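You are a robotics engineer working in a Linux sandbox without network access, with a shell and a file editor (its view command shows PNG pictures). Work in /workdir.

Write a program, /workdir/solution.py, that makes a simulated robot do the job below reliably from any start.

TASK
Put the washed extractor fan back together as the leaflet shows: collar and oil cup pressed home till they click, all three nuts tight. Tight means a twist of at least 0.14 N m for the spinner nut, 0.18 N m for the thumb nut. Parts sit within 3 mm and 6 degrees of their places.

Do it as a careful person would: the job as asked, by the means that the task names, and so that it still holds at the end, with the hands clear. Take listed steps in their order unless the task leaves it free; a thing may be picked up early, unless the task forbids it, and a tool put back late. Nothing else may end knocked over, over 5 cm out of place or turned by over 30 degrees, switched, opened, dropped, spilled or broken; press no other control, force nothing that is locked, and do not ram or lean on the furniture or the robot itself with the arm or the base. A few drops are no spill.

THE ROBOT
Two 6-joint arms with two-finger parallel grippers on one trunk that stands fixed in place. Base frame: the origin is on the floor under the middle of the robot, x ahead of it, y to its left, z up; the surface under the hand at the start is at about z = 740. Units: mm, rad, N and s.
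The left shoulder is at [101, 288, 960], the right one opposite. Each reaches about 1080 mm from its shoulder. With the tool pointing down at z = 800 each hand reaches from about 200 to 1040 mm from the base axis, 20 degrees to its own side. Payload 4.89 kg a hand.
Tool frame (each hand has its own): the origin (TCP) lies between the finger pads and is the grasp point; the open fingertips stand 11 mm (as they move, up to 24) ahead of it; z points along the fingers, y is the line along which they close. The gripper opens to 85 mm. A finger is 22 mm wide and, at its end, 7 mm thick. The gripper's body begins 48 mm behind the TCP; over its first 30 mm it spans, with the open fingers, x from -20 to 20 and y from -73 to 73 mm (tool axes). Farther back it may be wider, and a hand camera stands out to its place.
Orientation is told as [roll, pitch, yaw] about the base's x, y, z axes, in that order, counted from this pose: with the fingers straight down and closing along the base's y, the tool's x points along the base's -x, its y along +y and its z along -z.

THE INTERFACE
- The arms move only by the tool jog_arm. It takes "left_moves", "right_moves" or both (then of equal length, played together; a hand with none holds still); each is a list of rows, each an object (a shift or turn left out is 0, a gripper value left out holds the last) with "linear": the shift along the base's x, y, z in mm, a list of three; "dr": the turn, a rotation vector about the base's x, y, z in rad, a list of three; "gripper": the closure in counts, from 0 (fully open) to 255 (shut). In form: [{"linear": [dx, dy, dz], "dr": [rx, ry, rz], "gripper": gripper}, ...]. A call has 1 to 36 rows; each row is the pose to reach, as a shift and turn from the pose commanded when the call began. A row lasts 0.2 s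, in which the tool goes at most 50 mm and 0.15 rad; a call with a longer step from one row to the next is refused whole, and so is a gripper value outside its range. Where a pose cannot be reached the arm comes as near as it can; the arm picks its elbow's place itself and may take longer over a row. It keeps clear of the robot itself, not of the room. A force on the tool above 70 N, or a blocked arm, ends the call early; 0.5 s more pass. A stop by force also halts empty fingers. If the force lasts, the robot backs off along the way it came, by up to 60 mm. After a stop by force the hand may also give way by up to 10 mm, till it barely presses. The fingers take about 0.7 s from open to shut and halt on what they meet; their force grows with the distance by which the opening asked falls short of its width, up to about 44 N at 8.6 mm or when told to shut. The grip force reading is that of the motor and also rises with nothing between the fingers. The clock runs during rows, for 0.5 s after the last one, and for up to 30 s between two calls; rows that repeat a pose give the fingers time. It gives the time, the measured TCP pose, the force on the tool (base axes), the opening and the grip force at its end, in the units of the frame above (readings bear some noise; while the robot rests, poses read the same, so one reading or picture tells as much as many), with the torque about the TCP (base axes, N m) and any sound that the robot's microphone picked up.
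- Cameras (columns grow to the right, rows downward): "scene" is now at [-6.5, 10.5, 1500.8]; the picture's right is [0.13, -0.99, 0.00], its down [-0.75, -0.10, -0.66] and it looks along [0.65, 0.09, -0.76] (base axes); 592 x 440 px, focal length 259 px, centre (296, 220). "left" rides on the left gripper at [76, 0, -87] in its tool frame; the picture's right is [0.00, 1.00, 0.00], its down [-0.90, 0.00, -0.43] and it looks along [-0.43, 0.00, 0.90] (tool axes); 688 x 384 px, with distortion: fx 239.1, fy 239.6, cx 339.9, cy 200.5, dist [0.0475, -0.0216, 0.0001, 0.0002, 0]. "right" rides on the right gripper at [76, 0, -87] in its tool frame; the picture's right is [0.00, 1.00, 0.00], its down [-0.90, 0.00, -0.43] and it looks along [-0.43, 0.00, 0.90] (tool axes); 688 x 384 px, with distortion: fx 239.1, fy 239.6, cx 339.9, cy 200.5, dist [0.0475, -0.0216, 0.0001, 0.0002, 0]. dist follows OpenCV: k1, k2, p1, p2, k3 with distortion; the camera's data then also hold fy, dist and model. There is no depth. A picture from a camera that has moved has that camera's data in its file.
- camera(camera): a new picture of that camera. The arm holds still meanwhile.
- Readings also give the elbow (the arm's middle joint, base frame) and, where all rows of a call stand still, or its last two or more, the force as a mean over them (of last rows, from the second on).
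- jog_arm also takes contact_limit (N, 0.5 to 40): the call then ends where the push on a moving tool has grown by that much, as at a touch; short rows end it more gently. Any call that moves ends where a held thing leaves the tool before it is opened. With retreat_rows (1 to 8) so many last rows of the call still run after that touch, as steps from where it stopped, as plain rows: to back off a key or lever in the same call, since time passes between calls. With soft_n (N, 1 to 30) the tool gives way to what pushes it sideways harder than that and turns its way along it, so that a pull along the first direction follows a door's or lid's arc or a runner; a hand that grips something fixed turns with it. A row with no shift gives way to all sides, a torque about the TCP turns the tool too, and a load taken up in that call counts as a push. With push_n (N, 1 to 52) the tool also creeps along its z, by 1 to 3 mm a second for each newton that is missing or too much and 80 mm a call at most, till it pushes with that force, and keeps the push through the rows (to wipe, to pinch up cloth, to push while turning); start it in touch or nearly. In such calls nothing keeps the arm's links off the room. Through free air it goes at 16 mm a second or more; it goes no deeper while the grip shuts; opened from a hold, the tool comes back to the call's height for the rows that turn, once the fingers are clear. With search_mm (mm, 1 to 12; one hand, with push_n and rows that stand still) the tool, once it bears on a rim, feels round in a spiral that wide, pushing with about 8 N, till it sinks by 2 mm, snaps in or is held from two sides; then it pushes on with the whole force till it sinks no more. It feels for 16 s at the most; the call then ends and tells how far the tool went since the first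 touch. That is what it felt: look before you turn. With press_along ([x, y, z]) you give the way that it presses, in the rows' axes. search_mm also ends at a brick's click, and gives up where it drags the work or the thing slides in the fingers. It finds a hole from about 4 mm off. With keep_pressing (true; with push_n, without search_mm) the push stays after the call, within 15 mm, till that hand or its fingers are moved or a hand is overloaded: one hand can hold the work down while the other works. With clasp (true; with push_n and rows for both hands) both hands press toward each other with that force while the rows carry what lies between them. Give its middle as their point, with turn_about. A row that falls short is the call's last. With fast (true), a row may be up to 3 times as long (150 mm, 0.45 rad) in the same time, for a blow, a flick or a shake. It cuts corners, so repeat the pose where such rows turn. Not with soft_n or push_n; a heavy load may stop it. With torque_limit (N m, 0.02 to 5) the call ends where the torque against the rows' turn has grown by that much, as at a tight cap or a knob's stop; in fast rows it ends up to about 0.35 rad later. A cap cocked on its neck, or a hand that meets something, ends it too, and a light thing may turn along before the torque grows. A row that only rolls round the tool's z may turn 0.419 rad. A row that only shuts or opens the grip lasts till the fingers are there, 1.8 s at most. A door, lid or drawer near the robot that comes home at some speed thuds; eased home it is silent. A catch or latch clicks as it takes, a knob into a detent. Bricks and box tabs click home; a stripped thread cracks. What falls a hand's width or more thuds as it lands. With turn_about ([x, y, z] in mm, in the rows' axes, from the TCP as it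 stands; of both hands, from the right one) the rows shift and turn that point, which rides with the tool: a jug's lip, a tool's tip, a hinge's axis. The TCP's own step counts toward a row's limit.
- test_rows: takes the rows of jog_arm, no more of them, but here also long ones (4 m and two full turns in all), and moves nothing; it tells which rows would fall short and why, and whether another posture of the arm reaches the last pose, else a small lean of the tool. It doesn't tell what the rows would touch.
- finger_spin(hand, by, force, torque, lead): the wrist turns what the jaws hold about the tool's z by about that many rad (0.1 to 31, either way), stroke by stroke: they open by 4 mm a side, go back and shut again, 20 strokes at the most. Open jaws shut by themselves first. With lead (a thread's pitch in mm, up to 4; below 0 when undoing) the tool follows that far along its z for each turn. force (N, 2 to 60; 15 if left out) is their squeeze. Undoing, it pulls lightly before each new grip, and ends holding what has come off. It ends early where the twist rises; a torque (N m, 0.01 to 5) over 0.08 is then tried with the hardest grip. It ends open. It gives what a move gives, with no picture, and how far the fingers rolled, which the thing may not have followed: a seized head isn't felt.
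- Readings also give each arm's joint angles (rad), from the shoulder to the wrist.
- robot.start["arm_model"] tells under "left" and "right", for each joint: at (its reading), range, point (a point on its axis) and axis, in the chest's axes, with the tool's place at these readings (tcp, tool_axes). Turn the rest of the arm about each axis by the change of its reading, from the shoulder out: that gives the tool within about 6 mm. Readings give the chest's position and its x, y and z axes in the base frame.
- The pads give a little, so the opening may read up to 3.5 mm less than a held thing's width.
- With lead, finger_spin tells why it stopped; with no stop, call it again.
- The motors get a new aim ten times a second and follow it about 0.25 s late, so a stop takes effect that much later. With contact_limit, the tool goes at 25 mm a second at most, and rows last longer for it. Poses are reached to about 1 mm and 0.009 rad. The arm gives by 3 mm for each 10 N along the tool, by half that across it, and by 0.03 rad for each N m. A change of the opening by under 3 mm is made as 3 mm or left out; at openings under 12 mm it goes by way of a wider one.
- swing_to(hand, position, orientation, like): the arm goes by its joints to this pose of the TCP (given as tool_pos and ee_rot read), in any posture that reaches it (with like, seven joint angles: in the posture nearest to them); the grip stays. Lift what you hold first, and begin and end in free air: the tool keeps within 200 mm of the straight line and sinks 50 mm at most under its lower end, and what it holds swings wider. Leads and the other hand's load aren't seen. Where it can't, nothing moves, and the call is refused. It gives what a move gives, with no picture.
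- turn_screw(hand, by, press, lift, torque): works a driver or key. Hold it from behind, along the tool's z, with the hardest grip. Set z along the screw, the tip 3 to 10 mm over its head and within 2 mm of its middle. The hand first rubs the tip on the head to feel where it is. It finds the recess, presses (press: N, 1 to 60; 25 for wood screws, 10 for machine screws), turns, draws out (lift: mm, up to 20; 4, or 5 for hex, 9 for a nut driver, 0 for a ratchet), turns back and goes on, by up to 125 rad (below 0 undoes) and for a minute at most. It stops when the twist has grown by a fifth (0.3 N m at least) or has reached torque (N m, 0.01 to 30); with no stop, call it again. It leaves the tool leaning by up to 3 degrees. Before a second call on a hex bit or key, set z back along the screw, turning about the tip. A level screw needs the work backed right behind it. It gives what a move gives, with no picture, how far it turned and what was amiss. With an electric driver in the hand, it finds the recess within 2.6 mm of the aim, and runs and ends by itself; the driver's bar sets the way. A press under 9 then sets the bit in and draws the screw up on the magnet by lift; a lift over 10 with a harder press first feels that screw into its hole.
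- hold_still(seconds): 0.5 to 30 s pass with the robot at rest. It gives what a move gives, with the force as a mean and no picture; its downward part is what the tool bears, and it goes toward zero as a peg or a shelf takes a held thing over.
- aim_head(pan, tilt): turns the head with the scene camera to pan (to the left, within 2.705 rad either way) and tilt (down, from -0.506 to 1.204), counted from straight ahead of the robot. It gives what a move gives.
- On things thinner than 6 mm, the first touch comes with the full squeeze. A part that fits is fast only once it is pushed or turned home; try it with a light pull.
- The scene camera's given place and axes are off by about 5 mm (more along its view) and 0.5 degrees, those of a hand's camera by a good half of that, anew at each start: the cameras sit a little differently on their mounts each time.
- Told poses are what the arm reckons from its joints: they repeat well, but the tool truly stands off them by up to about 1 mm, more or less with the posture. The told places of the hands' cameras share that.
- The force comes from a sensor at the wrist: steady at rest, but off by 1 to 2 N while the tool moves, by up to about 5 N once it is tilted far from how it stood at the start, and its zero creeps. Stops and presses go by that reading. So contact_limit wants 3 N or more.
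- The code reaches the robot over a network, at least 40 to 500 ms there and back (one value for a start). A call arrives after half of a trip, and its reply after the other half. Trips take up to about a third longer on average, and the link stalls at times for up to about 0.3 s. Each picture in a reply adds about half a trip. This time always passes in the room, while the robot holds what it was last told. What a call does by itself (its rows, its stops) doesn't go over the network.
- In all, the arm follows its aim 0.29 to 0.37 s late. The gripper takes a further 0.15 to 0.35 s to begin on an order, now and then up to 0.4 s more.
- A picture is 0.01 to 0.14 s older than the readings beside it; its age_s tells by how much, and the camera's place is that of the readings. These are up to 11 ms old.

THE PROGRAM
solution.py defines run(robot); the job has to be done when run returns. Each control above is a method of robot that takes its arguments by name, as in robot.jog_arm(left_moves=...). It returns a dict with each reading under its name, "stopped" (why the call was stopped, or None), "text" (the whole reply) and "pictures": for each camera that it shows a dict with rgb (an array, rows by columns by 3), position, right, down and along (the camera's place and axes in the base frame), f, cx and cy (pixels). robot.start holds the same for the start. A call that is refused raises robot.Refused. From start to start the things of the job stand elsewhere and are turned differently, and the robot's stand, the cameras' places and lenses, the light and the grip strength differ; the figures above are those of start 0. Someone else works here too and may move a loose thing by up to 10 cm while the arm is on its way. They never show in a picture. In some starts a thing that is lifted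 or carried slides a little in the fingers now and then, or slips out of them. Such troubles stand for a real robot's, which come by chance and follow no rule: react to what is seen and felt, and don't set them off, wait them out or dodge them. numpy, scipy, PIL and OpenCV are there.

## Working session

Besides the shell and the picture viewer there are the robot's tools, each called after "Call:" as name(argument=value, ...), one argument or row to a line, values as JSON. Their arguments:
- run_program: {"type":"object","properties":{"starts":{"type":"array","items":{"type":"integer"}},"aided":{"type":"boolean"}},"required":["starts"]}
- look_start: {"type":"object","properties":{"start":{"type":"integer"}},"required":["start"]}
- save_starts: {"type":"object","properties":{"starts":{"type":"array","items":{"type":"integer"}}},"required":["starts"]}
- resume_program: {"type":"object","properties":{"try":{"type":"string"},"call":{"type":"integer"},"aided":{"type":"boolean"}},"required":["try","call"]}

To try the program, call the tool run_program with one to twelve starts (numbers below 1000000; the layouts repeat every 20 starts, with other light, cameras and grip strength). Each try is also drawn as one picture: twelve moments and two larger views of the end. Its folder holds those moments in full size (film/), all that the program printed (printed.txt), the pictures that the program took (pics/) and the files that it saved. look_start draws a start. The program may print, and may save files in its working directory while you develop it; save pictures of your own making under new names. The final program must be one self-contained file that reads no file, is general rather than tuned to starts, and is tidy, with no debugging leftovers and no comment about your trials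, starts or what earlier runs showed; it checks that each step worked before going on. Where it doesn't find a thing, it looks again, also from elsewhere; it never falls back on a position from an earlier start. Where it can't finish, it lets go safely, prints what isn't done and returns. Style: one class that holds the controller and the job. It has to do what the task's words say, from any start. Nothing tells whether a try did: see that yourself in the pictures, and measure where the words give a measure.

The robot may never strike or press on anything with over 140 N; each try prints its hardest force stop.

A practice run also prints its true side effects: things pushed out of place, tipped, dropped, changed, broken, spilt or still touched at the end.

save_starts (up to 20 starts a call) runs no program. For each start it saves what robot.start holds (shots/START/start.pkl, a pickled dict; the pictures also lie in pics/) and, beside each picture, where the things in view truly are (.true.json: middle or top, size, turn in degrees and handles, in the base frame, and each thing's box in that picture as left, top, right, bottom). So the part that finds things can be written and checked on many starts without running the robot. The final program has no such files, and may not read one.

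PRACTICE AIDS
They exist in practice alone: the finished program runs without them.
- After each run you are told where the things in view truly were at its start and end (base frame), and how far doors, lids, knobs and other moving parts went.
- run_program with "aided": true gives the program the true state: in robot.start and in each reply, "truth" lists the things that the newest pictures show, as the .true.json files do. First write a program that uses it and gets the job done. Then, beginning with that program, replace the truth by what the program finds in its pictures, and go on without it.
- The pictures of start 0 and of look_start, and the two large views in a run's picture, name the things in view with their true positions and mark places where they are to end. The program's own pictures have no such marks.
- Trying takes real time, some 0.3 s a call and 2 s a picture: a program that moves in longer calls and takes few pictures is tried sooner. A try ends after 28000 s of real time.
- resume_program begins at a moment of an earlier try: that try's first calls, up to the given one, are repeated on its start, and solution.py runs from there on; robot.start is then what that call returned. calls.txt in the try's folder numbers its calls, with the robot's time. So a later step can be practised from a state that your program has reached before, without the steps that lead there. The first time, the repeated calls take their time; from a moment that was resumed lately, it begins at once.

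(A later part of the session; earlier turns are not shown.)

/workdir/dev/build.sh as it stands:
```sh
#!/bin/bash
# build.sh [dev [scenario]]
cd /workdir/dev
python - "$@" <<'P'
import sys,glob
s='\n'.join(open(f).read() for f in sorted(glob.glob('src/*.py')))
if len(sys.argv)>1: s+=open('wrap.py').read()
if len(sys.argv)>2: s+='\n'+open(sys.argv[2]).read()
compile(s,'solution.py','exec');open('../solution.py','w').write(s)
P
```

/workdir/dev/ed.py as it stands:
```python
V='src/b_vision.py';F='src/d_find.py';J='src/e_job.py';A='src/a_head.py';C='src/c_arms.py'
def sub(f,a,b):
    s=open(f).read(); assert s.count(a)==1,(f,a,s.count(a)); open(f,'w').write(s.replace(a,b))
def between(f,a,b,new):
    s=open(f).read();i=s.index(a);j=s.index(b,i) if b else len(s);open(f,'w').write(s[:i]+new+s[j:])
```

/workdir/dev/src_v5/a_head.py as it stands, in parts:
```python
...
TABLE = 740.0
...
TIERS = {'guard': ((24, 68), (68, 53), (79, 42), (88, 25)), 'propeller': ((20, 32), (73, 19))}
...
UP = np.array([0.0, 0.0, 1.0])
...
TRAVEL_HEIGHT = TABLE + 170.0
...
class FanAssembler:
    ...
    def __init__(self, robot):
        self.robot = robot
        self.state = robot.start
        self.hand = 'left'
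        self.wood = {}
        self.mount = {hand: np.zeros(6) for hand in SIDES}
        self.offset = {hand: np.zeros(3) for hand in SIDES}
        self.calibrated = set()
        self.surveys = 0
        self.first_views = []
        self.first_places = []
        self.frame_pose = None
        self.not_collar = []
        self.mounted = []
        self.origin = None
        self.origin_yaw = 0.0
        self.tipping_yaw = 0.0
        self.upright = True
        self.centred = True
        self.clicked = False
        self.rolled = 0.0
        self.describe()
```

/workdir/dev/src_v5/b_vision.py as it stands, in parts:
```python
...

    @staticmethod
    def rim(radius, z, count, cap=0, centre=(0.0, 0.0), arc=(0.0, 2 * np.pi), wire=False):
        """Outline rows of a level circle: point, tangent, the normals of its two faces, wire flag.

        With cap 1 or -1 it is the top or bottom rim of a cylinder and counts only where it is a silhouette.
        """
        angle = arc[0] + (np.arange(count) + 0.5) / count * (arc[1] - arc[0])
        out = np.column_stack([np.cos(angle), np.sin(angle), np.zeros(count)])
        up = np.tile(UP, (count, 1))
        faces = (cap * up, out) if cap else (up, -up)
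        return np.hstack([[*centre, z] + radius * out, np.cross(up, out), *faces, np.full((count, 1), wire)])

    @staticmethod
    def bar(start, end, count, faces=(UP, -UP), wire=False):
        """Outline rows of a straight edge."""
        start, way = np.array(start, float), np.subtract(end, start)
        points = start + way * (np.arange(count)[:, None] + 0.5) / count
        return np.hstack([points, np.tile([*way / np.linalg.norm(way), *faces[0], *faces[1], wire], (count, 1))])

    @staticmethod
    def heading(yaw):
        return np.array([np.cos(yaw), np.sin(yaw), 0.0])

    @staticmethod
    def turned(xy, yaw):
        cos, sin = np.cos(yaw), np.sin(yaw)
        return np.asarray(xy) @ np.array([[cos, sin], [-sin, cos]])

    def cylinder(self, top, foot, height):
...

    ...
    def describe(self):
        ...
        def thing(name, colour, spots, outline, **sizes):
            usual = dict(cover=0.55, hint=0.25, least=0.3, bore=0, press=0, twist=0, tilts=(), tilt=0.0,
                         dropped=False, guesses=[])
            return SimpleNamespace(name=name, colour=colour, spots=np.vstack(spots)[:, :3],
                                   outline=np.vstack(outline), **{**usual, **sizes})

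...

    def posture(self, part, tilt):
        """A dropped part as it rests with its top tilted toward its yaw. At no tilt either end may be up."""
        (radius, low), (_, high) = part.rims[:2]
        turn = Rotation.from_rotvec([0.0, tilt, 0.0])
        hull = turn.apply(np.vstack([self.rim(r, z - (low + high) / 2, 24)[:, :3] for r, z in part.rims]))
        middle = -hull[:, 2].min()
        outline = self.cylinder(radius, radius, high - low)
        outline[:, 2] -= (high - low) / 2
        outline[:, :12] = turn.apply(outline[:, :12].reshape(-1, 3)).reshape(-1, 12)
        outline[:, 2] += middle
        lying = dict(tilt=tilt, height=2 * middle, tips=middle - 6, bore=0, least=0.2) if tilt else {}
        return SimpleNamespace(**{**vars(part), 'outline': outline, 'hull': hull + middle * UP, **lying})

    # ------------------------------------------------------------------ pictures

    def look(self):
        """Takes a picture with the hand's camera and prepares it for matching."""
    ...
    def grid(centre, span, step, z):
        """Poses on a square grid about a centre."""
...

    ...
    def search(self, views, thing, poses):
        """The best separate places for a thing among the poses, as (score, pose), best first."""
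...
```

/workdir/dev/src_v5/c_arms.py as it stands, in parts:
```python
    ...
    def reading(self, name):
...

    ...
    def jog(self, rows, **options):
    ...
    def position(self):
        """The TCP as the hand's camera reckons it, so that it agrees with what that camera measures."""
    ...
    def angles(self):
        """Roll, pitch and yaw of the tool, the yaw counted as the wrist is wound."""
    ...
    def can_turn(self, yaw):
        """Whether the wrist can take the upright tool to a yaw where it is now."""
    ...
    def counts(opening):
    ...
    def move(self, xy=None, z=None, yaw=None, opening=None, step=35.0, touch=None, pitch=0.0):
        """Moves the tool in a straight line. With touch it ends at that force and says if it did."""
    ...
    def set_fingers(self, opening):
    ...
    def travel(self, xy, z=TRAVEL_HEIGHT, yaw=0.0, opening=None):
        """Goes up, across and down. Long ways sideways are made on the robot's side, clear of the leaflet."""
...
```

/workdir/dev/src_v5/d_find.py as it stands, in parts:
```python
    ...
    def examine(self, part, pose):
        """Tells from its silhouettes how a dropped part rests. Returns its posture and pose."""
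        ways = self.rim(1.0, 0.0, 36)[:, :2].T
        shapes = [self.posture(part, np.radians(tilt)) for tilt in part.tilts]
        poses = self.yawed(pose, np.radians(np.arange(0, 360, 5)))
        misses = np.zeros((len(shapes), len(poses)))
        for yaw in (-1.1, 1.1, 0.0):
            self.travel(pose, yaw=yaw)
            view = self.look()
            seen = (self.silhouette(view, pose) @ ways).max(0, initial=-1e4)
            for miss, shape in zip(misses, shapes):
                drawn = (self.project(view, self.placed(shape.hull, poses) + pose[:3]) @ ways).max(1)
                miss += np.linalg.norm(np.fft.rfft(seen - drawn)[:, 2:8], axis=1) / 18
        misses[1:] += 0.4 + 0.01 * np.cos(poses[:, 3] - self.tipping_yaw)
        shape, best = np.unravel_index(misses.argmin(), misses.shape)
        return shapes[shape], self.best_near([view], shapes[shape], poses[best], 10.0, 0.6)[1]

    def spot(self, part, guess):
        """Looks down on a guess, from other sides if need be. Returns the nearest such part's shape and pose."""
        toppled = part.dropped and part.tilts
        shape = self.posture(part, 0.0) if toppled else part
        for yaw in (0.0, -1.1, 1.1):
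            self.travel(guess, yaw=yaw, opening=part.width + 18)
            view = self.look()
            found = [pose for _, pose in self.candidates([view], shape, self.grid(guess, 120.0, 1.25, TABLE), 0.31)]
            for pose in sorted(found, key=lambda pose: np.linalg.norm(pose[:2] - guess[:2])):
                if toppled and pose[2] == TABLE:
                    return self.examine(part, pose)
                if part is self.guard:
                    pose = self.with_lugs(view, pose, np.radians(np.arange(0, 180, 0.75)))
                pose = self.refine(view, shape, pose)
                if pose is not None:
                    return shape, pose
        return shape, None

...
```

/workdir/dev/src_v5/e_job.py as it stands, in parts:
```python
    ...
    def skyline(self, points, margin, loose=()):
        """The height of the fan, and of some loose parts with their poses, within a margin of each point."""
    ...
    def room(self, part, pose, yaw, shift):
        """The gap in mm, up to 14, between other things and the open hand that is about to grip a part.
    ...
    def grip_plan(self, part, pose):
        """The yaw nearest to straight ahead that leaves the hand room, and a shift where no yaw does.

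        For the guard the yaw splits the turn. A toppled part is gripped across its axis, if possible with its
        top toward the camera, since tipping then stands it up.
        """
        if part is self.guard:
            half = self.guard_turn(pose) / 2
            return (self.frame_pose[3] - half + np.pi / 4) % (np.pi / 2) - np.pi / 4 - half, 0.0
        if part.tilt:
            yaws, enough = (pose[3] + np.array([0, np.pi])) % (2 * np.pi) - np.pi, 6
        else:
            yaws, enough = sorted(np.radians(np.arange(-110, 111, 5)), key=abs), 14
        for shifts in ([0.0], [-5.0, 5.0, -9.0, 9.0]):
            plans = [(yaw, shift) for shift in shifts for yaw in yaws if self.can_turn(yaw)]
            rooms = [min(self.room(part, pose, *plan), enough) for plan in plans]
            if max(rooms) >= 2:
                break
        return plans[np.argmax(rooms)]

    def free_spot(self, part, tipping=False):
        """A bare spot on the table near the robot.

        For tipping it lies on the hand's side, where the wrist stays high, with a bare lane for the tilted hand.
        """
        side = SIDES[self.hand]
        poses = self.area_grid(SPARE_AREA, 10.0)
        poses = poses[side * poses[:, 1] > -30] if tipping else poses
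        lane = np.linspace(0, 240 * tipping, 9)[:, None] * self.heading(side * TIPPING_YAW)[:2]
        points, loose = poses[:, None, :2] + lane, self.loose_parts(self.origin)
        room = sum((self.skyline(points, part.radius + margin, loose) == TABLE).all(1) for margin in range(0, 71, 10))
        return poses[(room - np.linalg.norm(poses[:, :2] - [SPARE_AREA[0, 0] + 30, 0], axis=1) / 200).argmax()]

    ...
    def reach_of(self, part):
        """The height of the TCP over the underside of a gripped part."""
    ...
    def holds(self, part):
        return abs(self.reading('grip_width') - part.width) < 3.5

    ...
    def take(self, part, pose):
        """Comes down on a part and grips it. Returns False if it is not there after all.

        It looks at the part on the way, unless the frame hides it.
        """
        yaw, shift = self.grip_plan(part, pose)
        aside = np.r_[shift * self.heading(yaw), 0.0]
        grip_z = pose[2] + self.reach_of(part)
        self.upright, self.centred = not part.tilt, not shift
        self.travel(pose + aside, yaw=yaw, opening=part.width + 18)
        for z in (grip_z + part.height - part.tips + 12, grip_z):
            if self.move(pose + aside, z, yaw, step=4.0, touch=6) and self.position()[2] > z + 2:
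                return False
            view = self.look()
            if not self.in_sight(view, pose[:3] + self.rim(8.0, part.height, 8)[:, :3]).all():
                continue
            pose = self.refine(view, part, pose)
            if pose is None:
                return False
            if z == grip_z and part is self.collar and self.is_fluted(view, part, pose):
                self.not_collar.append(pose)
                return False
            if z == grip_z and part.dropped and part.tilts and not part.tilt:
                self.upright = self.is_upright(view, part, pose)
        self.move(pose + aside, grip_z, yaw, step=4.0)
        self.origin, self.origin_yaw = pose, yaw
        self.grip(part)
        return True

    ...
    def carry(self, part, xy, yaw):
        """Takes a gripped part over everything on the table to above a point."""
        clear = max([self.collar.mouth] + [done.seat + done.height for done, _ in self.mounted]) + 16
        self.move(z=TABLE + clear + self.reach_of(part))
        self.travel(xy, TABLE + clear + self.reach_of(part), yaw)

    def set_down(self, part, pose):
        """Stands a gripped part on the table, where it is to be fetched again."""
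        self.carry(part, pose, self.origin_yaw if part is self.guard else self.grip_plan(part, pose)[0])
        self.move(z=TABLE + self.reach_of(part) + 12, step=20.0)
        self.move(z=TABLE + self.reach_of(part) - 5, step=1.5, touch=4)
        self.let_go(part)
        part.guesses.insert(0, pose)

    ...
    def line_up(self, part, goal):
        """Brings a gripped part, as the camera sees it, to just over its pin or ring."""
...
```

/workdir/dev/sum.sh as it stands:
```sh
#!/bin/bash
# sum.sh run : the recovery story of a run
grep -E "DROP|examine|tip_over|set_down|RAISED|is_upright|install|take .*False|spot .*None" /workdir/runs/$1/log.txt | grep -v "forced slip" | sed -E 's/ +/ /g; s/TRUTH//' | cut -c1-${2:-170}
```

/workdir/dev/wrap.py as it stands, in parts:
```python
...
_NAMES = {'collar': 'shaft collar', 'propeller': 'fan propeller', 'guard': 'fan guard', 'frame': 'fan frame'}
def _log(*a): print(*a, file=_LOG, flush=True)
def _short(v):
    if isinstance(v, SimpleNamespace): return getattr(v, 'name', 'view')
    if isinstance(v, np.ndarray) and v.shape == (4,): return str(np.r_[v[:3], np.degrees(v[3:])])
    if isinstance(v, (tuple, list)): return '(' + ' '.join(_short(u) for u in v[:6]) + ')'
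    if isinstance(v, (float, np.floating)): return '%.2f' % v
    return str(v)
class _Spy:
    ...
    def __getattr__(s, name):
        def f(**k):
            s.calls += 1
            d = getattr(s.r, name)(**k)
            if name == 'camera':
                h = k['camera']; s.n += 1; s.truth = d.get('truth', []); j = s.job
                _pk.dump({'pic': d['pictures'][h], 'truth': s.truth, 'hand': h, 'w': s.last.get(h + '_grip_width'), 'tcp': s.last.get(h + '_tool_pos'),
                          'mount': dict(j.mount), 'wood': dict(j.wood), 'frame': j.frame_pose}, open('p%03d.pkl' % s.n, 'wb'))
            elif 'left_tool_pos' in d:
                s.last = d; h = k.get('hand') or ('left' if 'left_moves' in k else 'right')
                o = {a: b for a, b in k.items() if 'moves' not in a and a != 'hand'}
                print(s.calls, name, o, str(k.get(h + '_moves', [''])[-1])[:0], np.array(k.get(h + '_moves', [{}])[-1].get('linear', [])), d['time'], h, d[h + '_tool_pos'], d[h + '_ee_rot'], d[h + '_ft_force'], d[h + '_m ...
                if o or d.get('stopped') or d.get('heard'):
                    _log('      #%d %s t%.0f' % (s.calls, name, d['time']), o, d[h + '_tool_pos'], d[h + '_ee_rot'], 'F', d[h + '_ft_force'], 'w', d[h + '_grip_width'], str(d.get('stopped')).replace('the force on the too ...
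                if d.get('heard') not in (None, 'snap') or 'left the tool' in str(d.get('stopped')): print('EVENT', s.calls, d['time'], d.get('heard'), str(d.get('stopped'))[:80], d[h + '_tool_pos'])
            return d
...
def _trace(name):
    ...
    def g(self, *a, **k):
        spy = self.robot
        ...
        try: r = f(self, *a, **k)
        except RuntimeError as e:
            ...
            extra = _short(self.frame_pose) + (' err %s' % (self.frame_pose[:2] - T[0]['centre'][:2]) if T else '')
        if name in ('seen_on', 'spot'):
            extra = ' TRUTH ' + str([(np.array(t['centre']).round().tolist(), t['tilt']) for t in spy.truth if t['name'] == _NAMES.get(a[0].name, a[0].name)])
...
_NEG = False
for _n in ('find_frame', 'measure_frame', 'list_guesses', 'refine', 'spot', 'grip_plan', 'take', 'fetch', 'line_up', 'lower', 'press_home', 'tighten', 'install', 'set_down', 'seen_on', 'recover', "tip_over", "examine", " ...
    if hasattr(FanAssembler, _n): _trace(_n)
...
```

View /tmp/a.png

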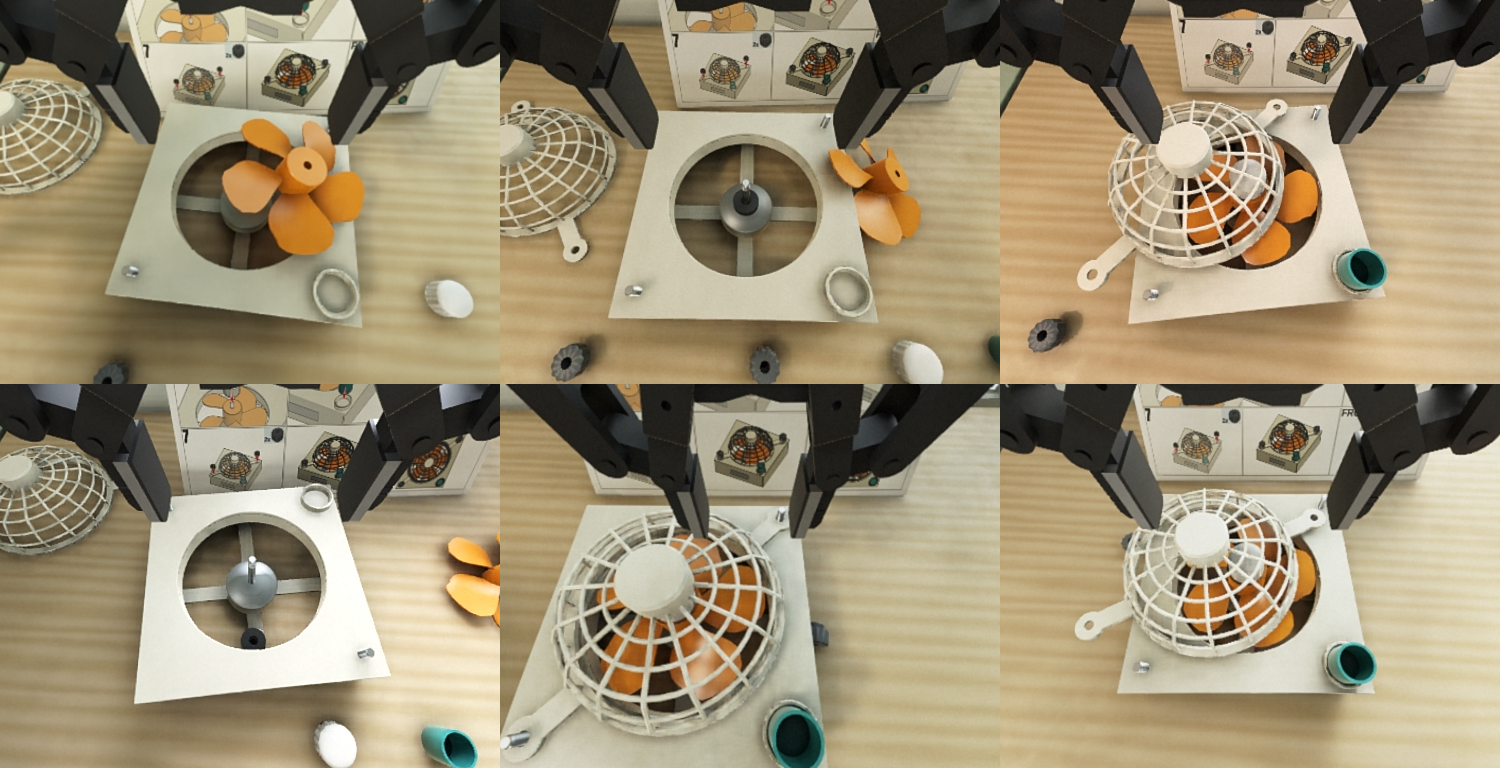

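```bash
cd /workdir/dev; python - <<'E'
from ed import *
between(V,"    def posture(self, part, tilt):","    # ------------------------------------------------------------------ pictures",'''    @staticmethod
    def tilted(rows, tilt, pivot):
        """Points or outline rows, tilted toward x about the point of their axis at the height of the pivot."""
        rows = rows.copy()
        rows[:, 2] -= pivot
        rows[:, :12] = Rotation.from_rotvec([0.0, tilt, 0.0]).apply(rows[:, :12].reshape(-1, 3)).reshape(len(rows), -1)
        rows[:, 2] += pivot
        return rows

    def toppled(self, part, tilt):
        """A small part as it rests with its top tilted toward its yaw. At no tilt either end may be up."""
        (radius, low), (_, high) = part.rims[:2]
        hull = self.tilted(np.vstack([self.rim(r, z - (low + high) / 2, 24)[:, :3] for r, z in part.rims]), tilt, 0.0)
        middle = -hull[:, 2].min()
        outline = self.tilted(self.cylinder(radius, radius, high - low), tilt, (high - low) / 2)
        outline[:, 2] += middle - (high - low) / 2
        lying = dict(tilt=tilt, height=2 * middle, tips=middle - 6, bore=0, least=0.2) if tilt else {}
        return SimpleNamespace(**{**vars(part), 'outline': outline, 'hull': hull + middle * UP, **lying})

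    def leaning(self, part, tilt):
        """A large part as it leans on the frame with its top tilted toward its yaw."""
        outline, spots = (self.tilted(rows, tilt, part.height - 4) for rows in (part.outline, part.spots))
        changes = dict(outline=outline, spots=spots, tilt=tilt, least=0.2, tips=part.tips + 7 * np.sin(tilt),
                       droop=10 + 1.6 * part.radius * np.sin(tilt))
        return SimpleNamespace(**{**vars(part), **changes})

''')
sub(V,"dropped=False, guesses=[])","droop=0.0, dropped=False, guesses=[])")
sub(F,"shapes = [self.posture(part, np.radians(tilt)) for tilt in part.tilts]","shapes = [self.toppled(part, np.radians(tilt)) for tilt in part.tilts]")
between(F,"    def spot(self, part, guess):","        for yaw in (0.0, -1.1, 1.1):\n            self.travel(guess",'''    def spot_leaning(self, part, guess):
        """Looks for a large part that has fallen on the frame or against it. Returns its shape and pose."""
        views = []
        for yaw in (-1.1, 1.1, 0.0):
            self.travel(guess, TRAVEL_HEIGHT + 90, yaw)
            views.append(self.look())
        shapes = [self.leaning(part, tilt) for tilt in np.radians([0, 12, 24, 36])]
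        x, y = guess[:2] - self.frame_pose[:2]
        shape, pose = part, np.r_[guess[:2], TABLE + 40, np.arctan2(y, x)]
        for span, step, rises, turns in ((80.0, 2.5, np.arange(-40, 41, 5), (-0.4, 0.4)),
                                         (4.0, 1.0, np.arange(-6, 7, 2), np.arange(-3, 3.1, 0.25))):
            poses = np.vstack([self.grid(pose, span, step, pose[2] + rise) + [0, 0, 0, pose[3] + turn]
                               for rise, turn in product(rises, turns)])
            found = [(score, shape, pose) for shape in shapes for score, pose in self.search(views, shape, poses)]
            score, shape, pose = max(found, key=lambda item: item[0], default=(0.0, shape, pose))
        return shape, pose if score > 0.28 and pose[2] > TABLE + 8 else None

    def spot(self, part, guess):
        """Looks down on a guess, from other sides if need be. Returns the nearest such part's shape and pose."""
        if part.dropped and part.name in TIERS and self.skyline(guess[:2], part.radius + 40) > TABLE:
            shape, pose = self.spot_leaning(part, guess)
            if pose is not None:
                return shape, pose
        toppled = part.dropped and part.tilts
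        shape = self.toppled(part, 0.0) if toppled else part
''')
sub(A,"        self.centred = True\n","        self.centred = True\n        self.droop = 0.0\n")
sub(J,"        self.upright, self.centred = not part.tilt, not shift\n","        self.upright, self.centred, self.droop = not (part.tilt and part.tilts), not (shift or part.droop), part.droop\n")
sub(J,"self.position()[2] > z + 2:","self.position()[2] > z + 4:")
sub(J,"for done, _ in self.mounted]) + 16\n","for done, _ in self.mounted]) + 16 + self.droop\n")
sub(J,"        self.move(z=TABLE + self.reach_of(part) + 12, step=20.0)\n        self.move(z=TABLE + self.reach_of(part) - 5, step=1.5, touch=4)",
      "        self.move(z=TABLE + self.reach_of(part) + self.droop + 16, step=20.0)\n        self.move(z=TABLE + self.reach_of(part) - 5, step=1.5, touch=4)")
between(J,"        if part.tilt:\n            yaws, enough","    def free_spot(",'''        any_yaw = sorted(np.radians(np.arange(-110, 111, 5)), key=abs)
        yaws, enough = ((pose[3] + np.array([0, np.pi])) % (2 * np.pi) - np.pi, 6) if part.tilt else (any_yaw, 14)
        for yaws, shifts in ((yaws, [0.0]), (yaws, [-5.0, 5.0, -9.0, 9.0]), (any_yaw, [-2.0, 2.0, -6.0, 6.0, -9.0, 9.0])):
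            plans = [(yaw, shift) for shift in shifts for yaw in yaws if self.can_turn(yaw)]
            rooms = [min(self.room(part, pose, *plan), enough) for plan in plans]
            if max(rooms) >= 2:
                break
        return plans[np.argmax(rooms)]

''')
E
grep -n "'gripper_force\|gripper_force" src/* | head; sed -i "s/d\[h + '_grip_width'\], d\[h + '_joint angles'\]/d[h + '_grip_width'], 'GF', d[h + '_gripper_force'], d[h + '_joint angles']/" wrap.py; sed -n '/def fetch/,/def line_up/p' src/e_job.py
```

```text
    def fetch(self, part, place):
        """Finds a part and grips it, right way up, with a hand that also reaches its place."""
        for _ in range(14):
            if not part.guesses:
                self.list_guesses(self.overview(), [part])
                continue
            guess = part.guesses.pop(0)
            hand = self.hand_for(guess, self.home(part, place)) or self.hand_for(guess)
            if hand is None:
                continue
            self.measure_frame(hand)
            shape, pose = self.spot(part, guess)
            if pose is None:
                continue
            if not self.reaches(hand, pose) or not self.take(shape, pose):
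                part.guesses.insert(0, pose)
            elif not self.upright:
                self.tip_over(part)
            elif not self.centred or not self.reaches(hand, self.home(part, place)):
                self.set_down(part, self.free_spot(part))
            else:
                return
        raise RuntimeError(f'the {part.name} could not be picked up')

    def carry(self, part, xy, yaw):
        """Takes a gripped part over everything on the table to above a point."""
        clear = max([self.collar.mouth] + [done.seat + done.height for done, _ in self.mounted]) + 16 + self.droop
        self.move(z=TABLE + clear + self.reach_of(part))
        self.travel(xy, TABLE + clear + self.reach_of(part), yaw)

    def set_down(self, part, pose):
        """Stands a gripped part on the table, where it is to be fetched again."""
        self.carry(part, pose, self.origin_yaw if part is self.guard else self.grip_plan(part, pose)[0])
        self.move(z=TABLE + self.reach_of(part) + self.droop + 16, step=20.0)
        self.move(z=TABLE + self.reach_of(part) - 5, step=1.5, touch=4)
        self.let_go(part)
        part.guesses.insert(0, pose)

    def tip_over(self, part):
        """Sets a gripped part down with the hand tilted, so that it ends a quarter turn further on."""
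        pose = self.free_spot(part, tipping=True)
        self.tipping_yaw = SIDES[self.hand] * TIPPING_YAW
        self.carry(part, pose, self.tipping_yaw)
        self.move(pitch=TIPPING_PITCH)
        self.move(z=TABLE + 42, pitch=TIPPING_PITCH, step=20.0)
        self.move(z=TABLE + 18, pitch=TIPPING_PITCH, step=1.5, touch=4)
        self.set_fingers(part.width + 16)
        self.move(z=TRAVEL_HEIGHT, pitch=TIPPING_PITCH, step=20.0)
        self.move(pitch=0.0)
        part.guesses.insert(0, pose)

    def line_up(self, part, goal):
```

```bash
cd /workdir/dev; python - <<'E'
from ed import *
sub(J,"            elif not self.upright:\n","            elif self.centred and not self.upright:\n")
sub(J,"return abs(self.reading('grip_width') - part.width) < 3.5","return 0.7 * part.width < self.reading('grip_width') < part.width + 3.5")
s=open('wrap.py').read().replace('"tip_over", "examine"','"spot_leaning", "tip_over", "examine"').replace("if name in ('seen_on', 'spot'):","if name in ('seen_on', 'spot', 'spot_leaning'):").replace("return getattr(v, 'name', 'view')","return getattr(v, 'name', 'view') + ('/%.0f' % np.degrees(v.tilt) if getattr(v, 'tilt', 0) else '')");open('wrap.py','w').write(s)
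E
sed -i 's/DROP|examine|/DROP|spot_leaning|examine|/' sum.sh
cat > sc7.py <<'E'
def _scenario(j,spy):
    carry=j.carry;done={};line_up=j.line_up
    rng=np.random.default_rng(int(spy.start['right_tool_pos'][0]*10)+_SEED)
    def lu(part,xy):
        if part.name in _DROP and done.get(part.name,0)<_N:
            done[part.name]=done.get(part.name,0)+1
            p=j.position()[:2];d=p-xy[:2];d=d/np.linalg.norm(d)*rng.uniform(*_DIST)
            carry(part,xy[:2]+d,j.angles()[2])
            j.jog([{'linear':[0,0,0],'gripper':j.counts(part.width+8)}]*3);j.set_fingers(0)
            j.look();T=[((np.array(t['centre'])-j.frame_pose[:3]).round().tolist(),t['tilt']) for t in spy.truth if t['name']==_NAMES.get(part.name,part.name)]
            print('DROP',part.name,d.round(),'p%d'%spy.n,T);_log('DROP',part.name,T)
            raise RuntimeError('forced slip')
        return line_up(part,xy)
    j.line_up=lu
    fetch=j.fetch
    def f(part,place):
        try: return fetch(part,place)
        except RuntimeError as e:
            if 'picked up' in str(e): raise KeyboardInterrupt
            raise
    j.fetch=f
    run=j.run
    def r():
        try: run()
        except KeyboardInterrupt: print('GAVE UP')
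    j.run=r
E
(cat sc7.py; echo "_DROP=('propeller','guard');_N=2;_DIST=(60,175);_SEED=0") > /tmp/sc.py; ./build.sh dev /tmp/sc.py
```

```text
(no output)
```

Call:
run_program(
  starts=[0,2,4,9],
  aided=true,
)

```text
start 0: the program ran to its end; ended at 1095 s after 418 calls; force stops 0; side effects: fan propeller is still touched; picture: runs/031_start0/film.png
truly, at the start (base frame, mm): fan frame middle [647.0, 122.0, 785.0], turned -97.0 degrees; fan propeller middle [674.0, -232.0, 756.0], turned -38.0 degrees; fan guard middle [757.0, 420.0, 774.0], turned 107.0 degrees; shaft collar middle [673.0, -85.0, 746.0], turned 141.0 degrees; spinner nut middle [546.0, -89.0, 753.0], turned 32.0 degrees; oil cup middle [434.0, 109.0, 755.0], turned 35.0 degrees; thumb nut middle [480.0, 244.0, 750.0], turned 180.0 degrees; thumb nut middle [409.0, 314.0, 750.0], turned 56.0 degrees; brass nut middle [507.0, 610.0, 749.0], turned -90.0 degrees; brass nut middle [587.0, 610.0, 749.0], turned -90.0 degrees; leaflet middle [893.0, 54.0, 873.0], turned -89.0 degrees; cross bar middle [547.0, 680.0, 748.0], turned 0.0 degrees
truly, at the end (base frame, mm): fan frame middle [647.0, 122.0, 785.0], turned -97.0 degrees; fan propeller middle [618.0, 76.0, 811.0], turned -61.0 degrees; fan guard middle [757.0, 420.0, 774.0], turned 107.0 degrees; shaft collar middle [647.0, 122.0, 780.0], turned 144.0 degrees; spinner nut middle [546.0, -89.0, 753.0], turned 32.0 degrees; oil cup middle [434.0, 109.0, 755.0], turned 35.0 degrees; thumb nut middle [480.0, 244.0, 750.0], turned 180.0 degrees; thumb nut middle [409.0, 314.0, 750.0], turned 56.0 degrees; fish cake dish middle [512.0, -560.0, 758.0], turned 30.0 degrees; omelette dish middle [512.0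, -475.0, 758.0], turned 110.0 degrees; bean dish middle [597.0, -560.0, 758.0], turned -90.0 degrees; roe dish middle [597.0, -475.0, 758.0], turned -130.0 degrees; chestnut dish middle [512.0, -390.0, 758.0], turned -50.0 degrees; leaflet middle [893.0, 54.0, 873.0], turned -89.0 degrees; lotus root dish middle [597.0, -390.0, 758.0], turned -170.0 degrees; kelp dish middle [682.0, -560.0, 758.0], turned 150.0 degrees
DROP propeller [   8. -116.] p24 [([9.0, -163.0, 40.0], 28)]
Mishap: forced slip.
EVENT 131 252.1 None stopped in row 5 (left hand): the held thing left the tool; the commanded pose i [651.8, -46.8, 962.4]
Mishap: stopped in row 5 (left hand): the held thing left the tool; the commanded pose is now the measured one.
DROP propeller [-56. -58.] p47 [([-31.0, -45.0, 70.0], 19)]
Mishap: forced slip.
GAVE UP

start 2: the program ran to its end; ended at 1404 s after 509 calls; force stops 0; side effects: none; picture: runs/031_start2/film.png
truly, at the start (base frame, mm): fan frame middle [596.0, 95.0, 785.0], turned -85.0 degrees; fan propeller middle [663.0, -196.0, 756.0], turned -33.0 degrees; fan guard middle [719.0, 361.0, 774.0], turned -83.0 degrees; shaft collar middle [758.0, -29.0, 746.0], turned -107.0 degrees; spinner nut middle [426.0, 89.0, 753.0], turned -75.0 degrees; oil cup middle [404.0, -274.0, 755.0], turned -36.0 degrees; thumb nut middle [464.0, 290.0, 750.0], turned 90.0 degrees; thumb nut middle [362.0, 75.0, 750.0], turned 41.0 degrees; brass nut middle [507.0, 560.0, 749.0], turned -90.0 degrees; brass nut middle [587.0, 560.0, 749.0], turned -90.0 degrees; cross bar middle [547.0, 630.0, 748.0], turned 0.0 degrees; radish round middle [422.0, 746.0, 757.0], turned -90.0 degrees
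truly, at the end (base frame, mm): fan frame middle [595.0, 95.0, 785.0], turned -85.0 degrees; fan propeller middle [595.0, 92.0, 802.0], turned -170.0 degrees; fan guard middle [596.0, 95.0, 834.0], turned -85.0 degrees; spinner nut middle [595.0, 95.0, 831.0], turned -70.0 degrees; oil cup middle [517.0, 1.0, 815.0], turned -37.0 degrees; thumb nut middle [497.0, 176.0, 815.0], turned 75.0 degrees; thumb nut middle [693.0, 14.0, 815.0], turned 11.0 degrees; omelette dish middle [512.0, -525.0, 758.0], turned 110.0 degrees; brass nut middle [507.0, 560.0, 749.0], turned -90.0 degrees; chestnut dish middle [512.0, -440.0, 758.0], turned -50.0 degrees; fish cake dish middle [512.0, -610.0, 758.0], turned 30.0 degrees; roe dish middle [597.0, -525.0, 758.0], turned -130.0 degrees; brass nut middle [587.0, 560.0, 749.0], turned -90.0 degrees; lotus root dish middle [597.0, -440.0, 758.0], turned -170.0 degrees; bean dish middle [597.0, -610.0, 758.0], turned -90.0 degrees; cross bar middle [547.0, 630.0, 748.0], turned 0.0 degrees
DROP propeller [  30. -136.] p21 [([48.0, -170.0, 38.0], 26)]
Mishap: forced slip.
DROP propeller [ -26. -110.] p35 [([-11.0, -186.0, 16.0], 0)]
Mishap: forced slip.
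DROP guard [31. 67.] p64 [([15.0, 49.0, 96.0], 2)]
Mishap: forced slip.
DROP guard [-34. -59.] p78 [([-29.0, -59.0, 105.0], 9)]
Mishap: forced slip.
EVENT 368 850.8 None stopped in row 7 (left hand): the held thing left the tool; the commanded pose i [454.5, -154.7, 976.2]
Mishap: stopped in row 7 (left hand): the held thing left the tool; the commanded pose is now the measured one.
EVENT 402 912.3 None stopped in row 5 (left hand): the held thing left the tool; the commanded pose i [451.6, -124.9, 935.5]
Mishap: stopped in row 5 (left hand): the held thing left the tool; the commanded pose is now the measured one.

start 4: the program ran to its end; ended at 1523 s after 700 calls; force stops 0; side effects: none; picture: runs/031_start4/film.png
truly, at the start (base frame, mm): fan frame middle [730.0, 57.0, 785.0], turned -83.0 degrees; fan propeller middle [779.0, -290.0, 756.0], turned -93.0 degrees; fan guard middle [699.0, 352.0, 774.0], turned 167.0 degrees; shaft collar middle [613.0, -116.0, 746.0], turned -80.0 degrees; spinner nut middle [580.0, -311.0, 753.0], turned 163.0 degrees; oil cup middle [785.0, -100.0, 755.0], turned 151.0 degrees; thumb nut middle [498.0, 348.0, 750.0], turned 155.0 degrees; thumb nut middle [506.0, 140.0, 750.0], turned -124.0 degrees; brass nut middle [687.0, 560.0, 749.0], turned -90.0 degrees; brass nut middle [607.0, 560.0, 749.0], turned -90.0 degrees; cross bar middle [647.0, 630.0, 748.0], turned 0.0 degrees
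truly, at the end (base frame, mm): fan frame middle [730.0, 58.0, 785.0], turned -83.0 degrees; fan propeller middle [732.0, 56.0, 802.0], turned -125.0 degrees; fan guard middle [725.0, 214.0, 813.0], turned 179.0 degrees; spinner nut middle [730.0, 58.0, 831.0], turned 167.0 degrees; oil cup middle [654.0, -39.0, 815.0], turned 34.0 degrees; thumb nut middle [498.0, 348.0, 750.0], turned 155.0 degrees; thumb nut middle [506.0, 140.0, 750.0], turned -124.0 degrees; prawn dish middle [782.0, -440.0, 758.0], turned 70.0 degrees; lotus root dish middle [697.0, -440.0, 758.0], turned -170.0 degrees; chestnut dish middle [612.0, -440.0, 758.0], turned -50.0 degrees; pea dish middle [782.0, -525.0, 758.0], turned -10.0 degrees; roe dish middle [697.0, -525.0, 758.0], turned -130.0 degrees; omelette dish middle [612.0, -525.0, 758.0], turned 110.0 degrees; brass nut middle [687.0, 560.0, 749.0], turned -90.0 degrees; kelp dish middle [782.0, -610.0, 758.0], turned 150.0 degrees; bean dish middle [697.0, -610.0, 758.0], turned -90.0 degrees
EVENT 57 129.8 None stopped in row 6 (right hand): the held thing left the tool; the commanded pose  [730.2, 57.6, 809.9]
DROP propeller [  19. -137.] p21 [([41.0, -196.0, 16.0], 0)]
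Mishap: forced slip.
DROP propeller [ 18. -91.] p32 [([21.0, -93.0, 76.0], 0)]
Mishap: forced slip.
Mishap: the oil cup does not sit well in the fingers.
DROP guard [-8. 76.] p115 [([-5.0, 157.0, 73.0], 30)]
Mishap: forced slip.
GAVE UP

start 9: the program ran to its end; ended at 528 s after 247 calls; force stops 0; side effects: none; picture: runs/031_start9/film.png
truly, at the start (base frame, mm): fan frame middle [723.0, 23.0, 785.0], turned -91.0 degrees; fan propeller middle [779.0, -202.0, 756.0], turned -62.0 degrees; fan guard middle [784.0, 288.0, 774.0], turned -10.0 degrees; shaft collar middle [529.0, 79.0, 746.0], turned 11.0 degrees; spinner nut middle [575.0, -135.0, 753.0], turned 112.0 degrees; oil cup middle [583.0, -229.0, 755.0], turned 34.0 degrees; thumb nut middle [575.0, 6.0, 750.0], turned 176.0 degrees; thumb nut middle [578.0, 182.0, 750.0], turned -64.0 degrees; chestnut dish middle [612.0, -490.0, 758.0], turned -50.0 degrees; brass nut middle [607.0, 510.0, 749.0], turned -90.0 degrees; lotus root dish middle [697.0, -490.0, 758.0], turned -170.0 degrees; leaflet middle [995.0, -78.0, 873.0], turned -88.0 degrees; brass nut middle [687.0, 510.0, 749.0], turned -90.0 degrees; prawn dish middle [782.0, -490.0, 758.0], turned 70.0 degrees
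truly, at the end (base frame, mm): fan frame middle [722.0, 23.0, 785.0], turned -91.0 degrees; fan propeller middle [748.0, -157.0, 756.0], turned -42.0 degrees; fan guard middle [784.0, 288.0, 774.0], turned -10.0 degrees; shaft collar middle [722.0, 23.0, 780.0], turned 13.0 degrees; spinner nut middle [575.0, -135.0, 753.0], turned 112.0 degrees; oil cup middle [583.0, -229.0, 755.0], turned 34.0 degrees; thumb nut middle [575.0, 6.0, 750.0], turned 176.0 degrees; thumb nut middle [578.0, 182.0, 750.0], turned -64.0 degrees; chestnut dish middle [612.0, -490.0, 758.0], turned -50.0 degrees; brass nut middle [607.0, 510.0, 749.0], turned -90.0 degrees; omelette dish middle [612.0, -575.0, 758.0], turned 110.0 degrees; radish round middle [522.0, 696.0, 757.0], turned -90.0 degrees; fish cake dish middle [612.0, -660.0, 758.0], turned 30.0 degrees; cross bar middle [647.0, 580.0, 748.0], turned 0.0 degrees; brass nut middle [687.0, 510.0, 749.0], turned -90.0 degrees; lotus root dish middle [697.0, -490.0, 758.0], turned -170.0 degrees
DROP propeller [  39. -164.] p21 [([34.0, -191.0, 16.0], 0)]
Mishap: forced slip.
Mishap: the left hand fell short of its aim.
DROP propeller [  29. -165.] p47 [([28.0, -177.0, 38.0], 26)]
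Mishap: forced slip.
Mishap: the left hand fell short of its aim.
Mishap: the fingers missed the propeller.
Stopped: the propeller could not be put on. Not done: propeller, spinner nut, oil cup, guard, thumb nut, thumb nut
```

```bash
cd /workdir/dev; wc -l src/*.py; cat sum.sh; cat build.sh
```

```text
   76 src/a_head.py
  360 src/b_vision.py
  106 src/c_arms.py
  191 src/d_find.py
  309 src/e_job.py
 1042 total
#!/bin/bash
# sum.sh run : the recovery story of a run
grep -E "DROP|spot_leaning|examine|tip_over|set_down|RAISED|is_upright|install|take .*False|spot .*None" /workdir/runs/$1/log.txt | grep -v "forced slip" | sed -E 's/ +/ /g; s/TRUTH//' | cut -c1-${2:-170}
#!/bin/bash
# build.sh [dev [scenario]]
cd /workdir/dev
python - "$@" <<'P'
import sys,glob
s='\n'.join(open(f).read() for f in sorted(glob.glob('src/*.py')))
if len(sys.argv)>1: s+=open('wrap.py').read()
if len(sys.argv)>2: s+='\n'+open(sys.argv[2]).read()
compile(s,'solution.py','exec');open('../solution.py','w').write(s)
P
```

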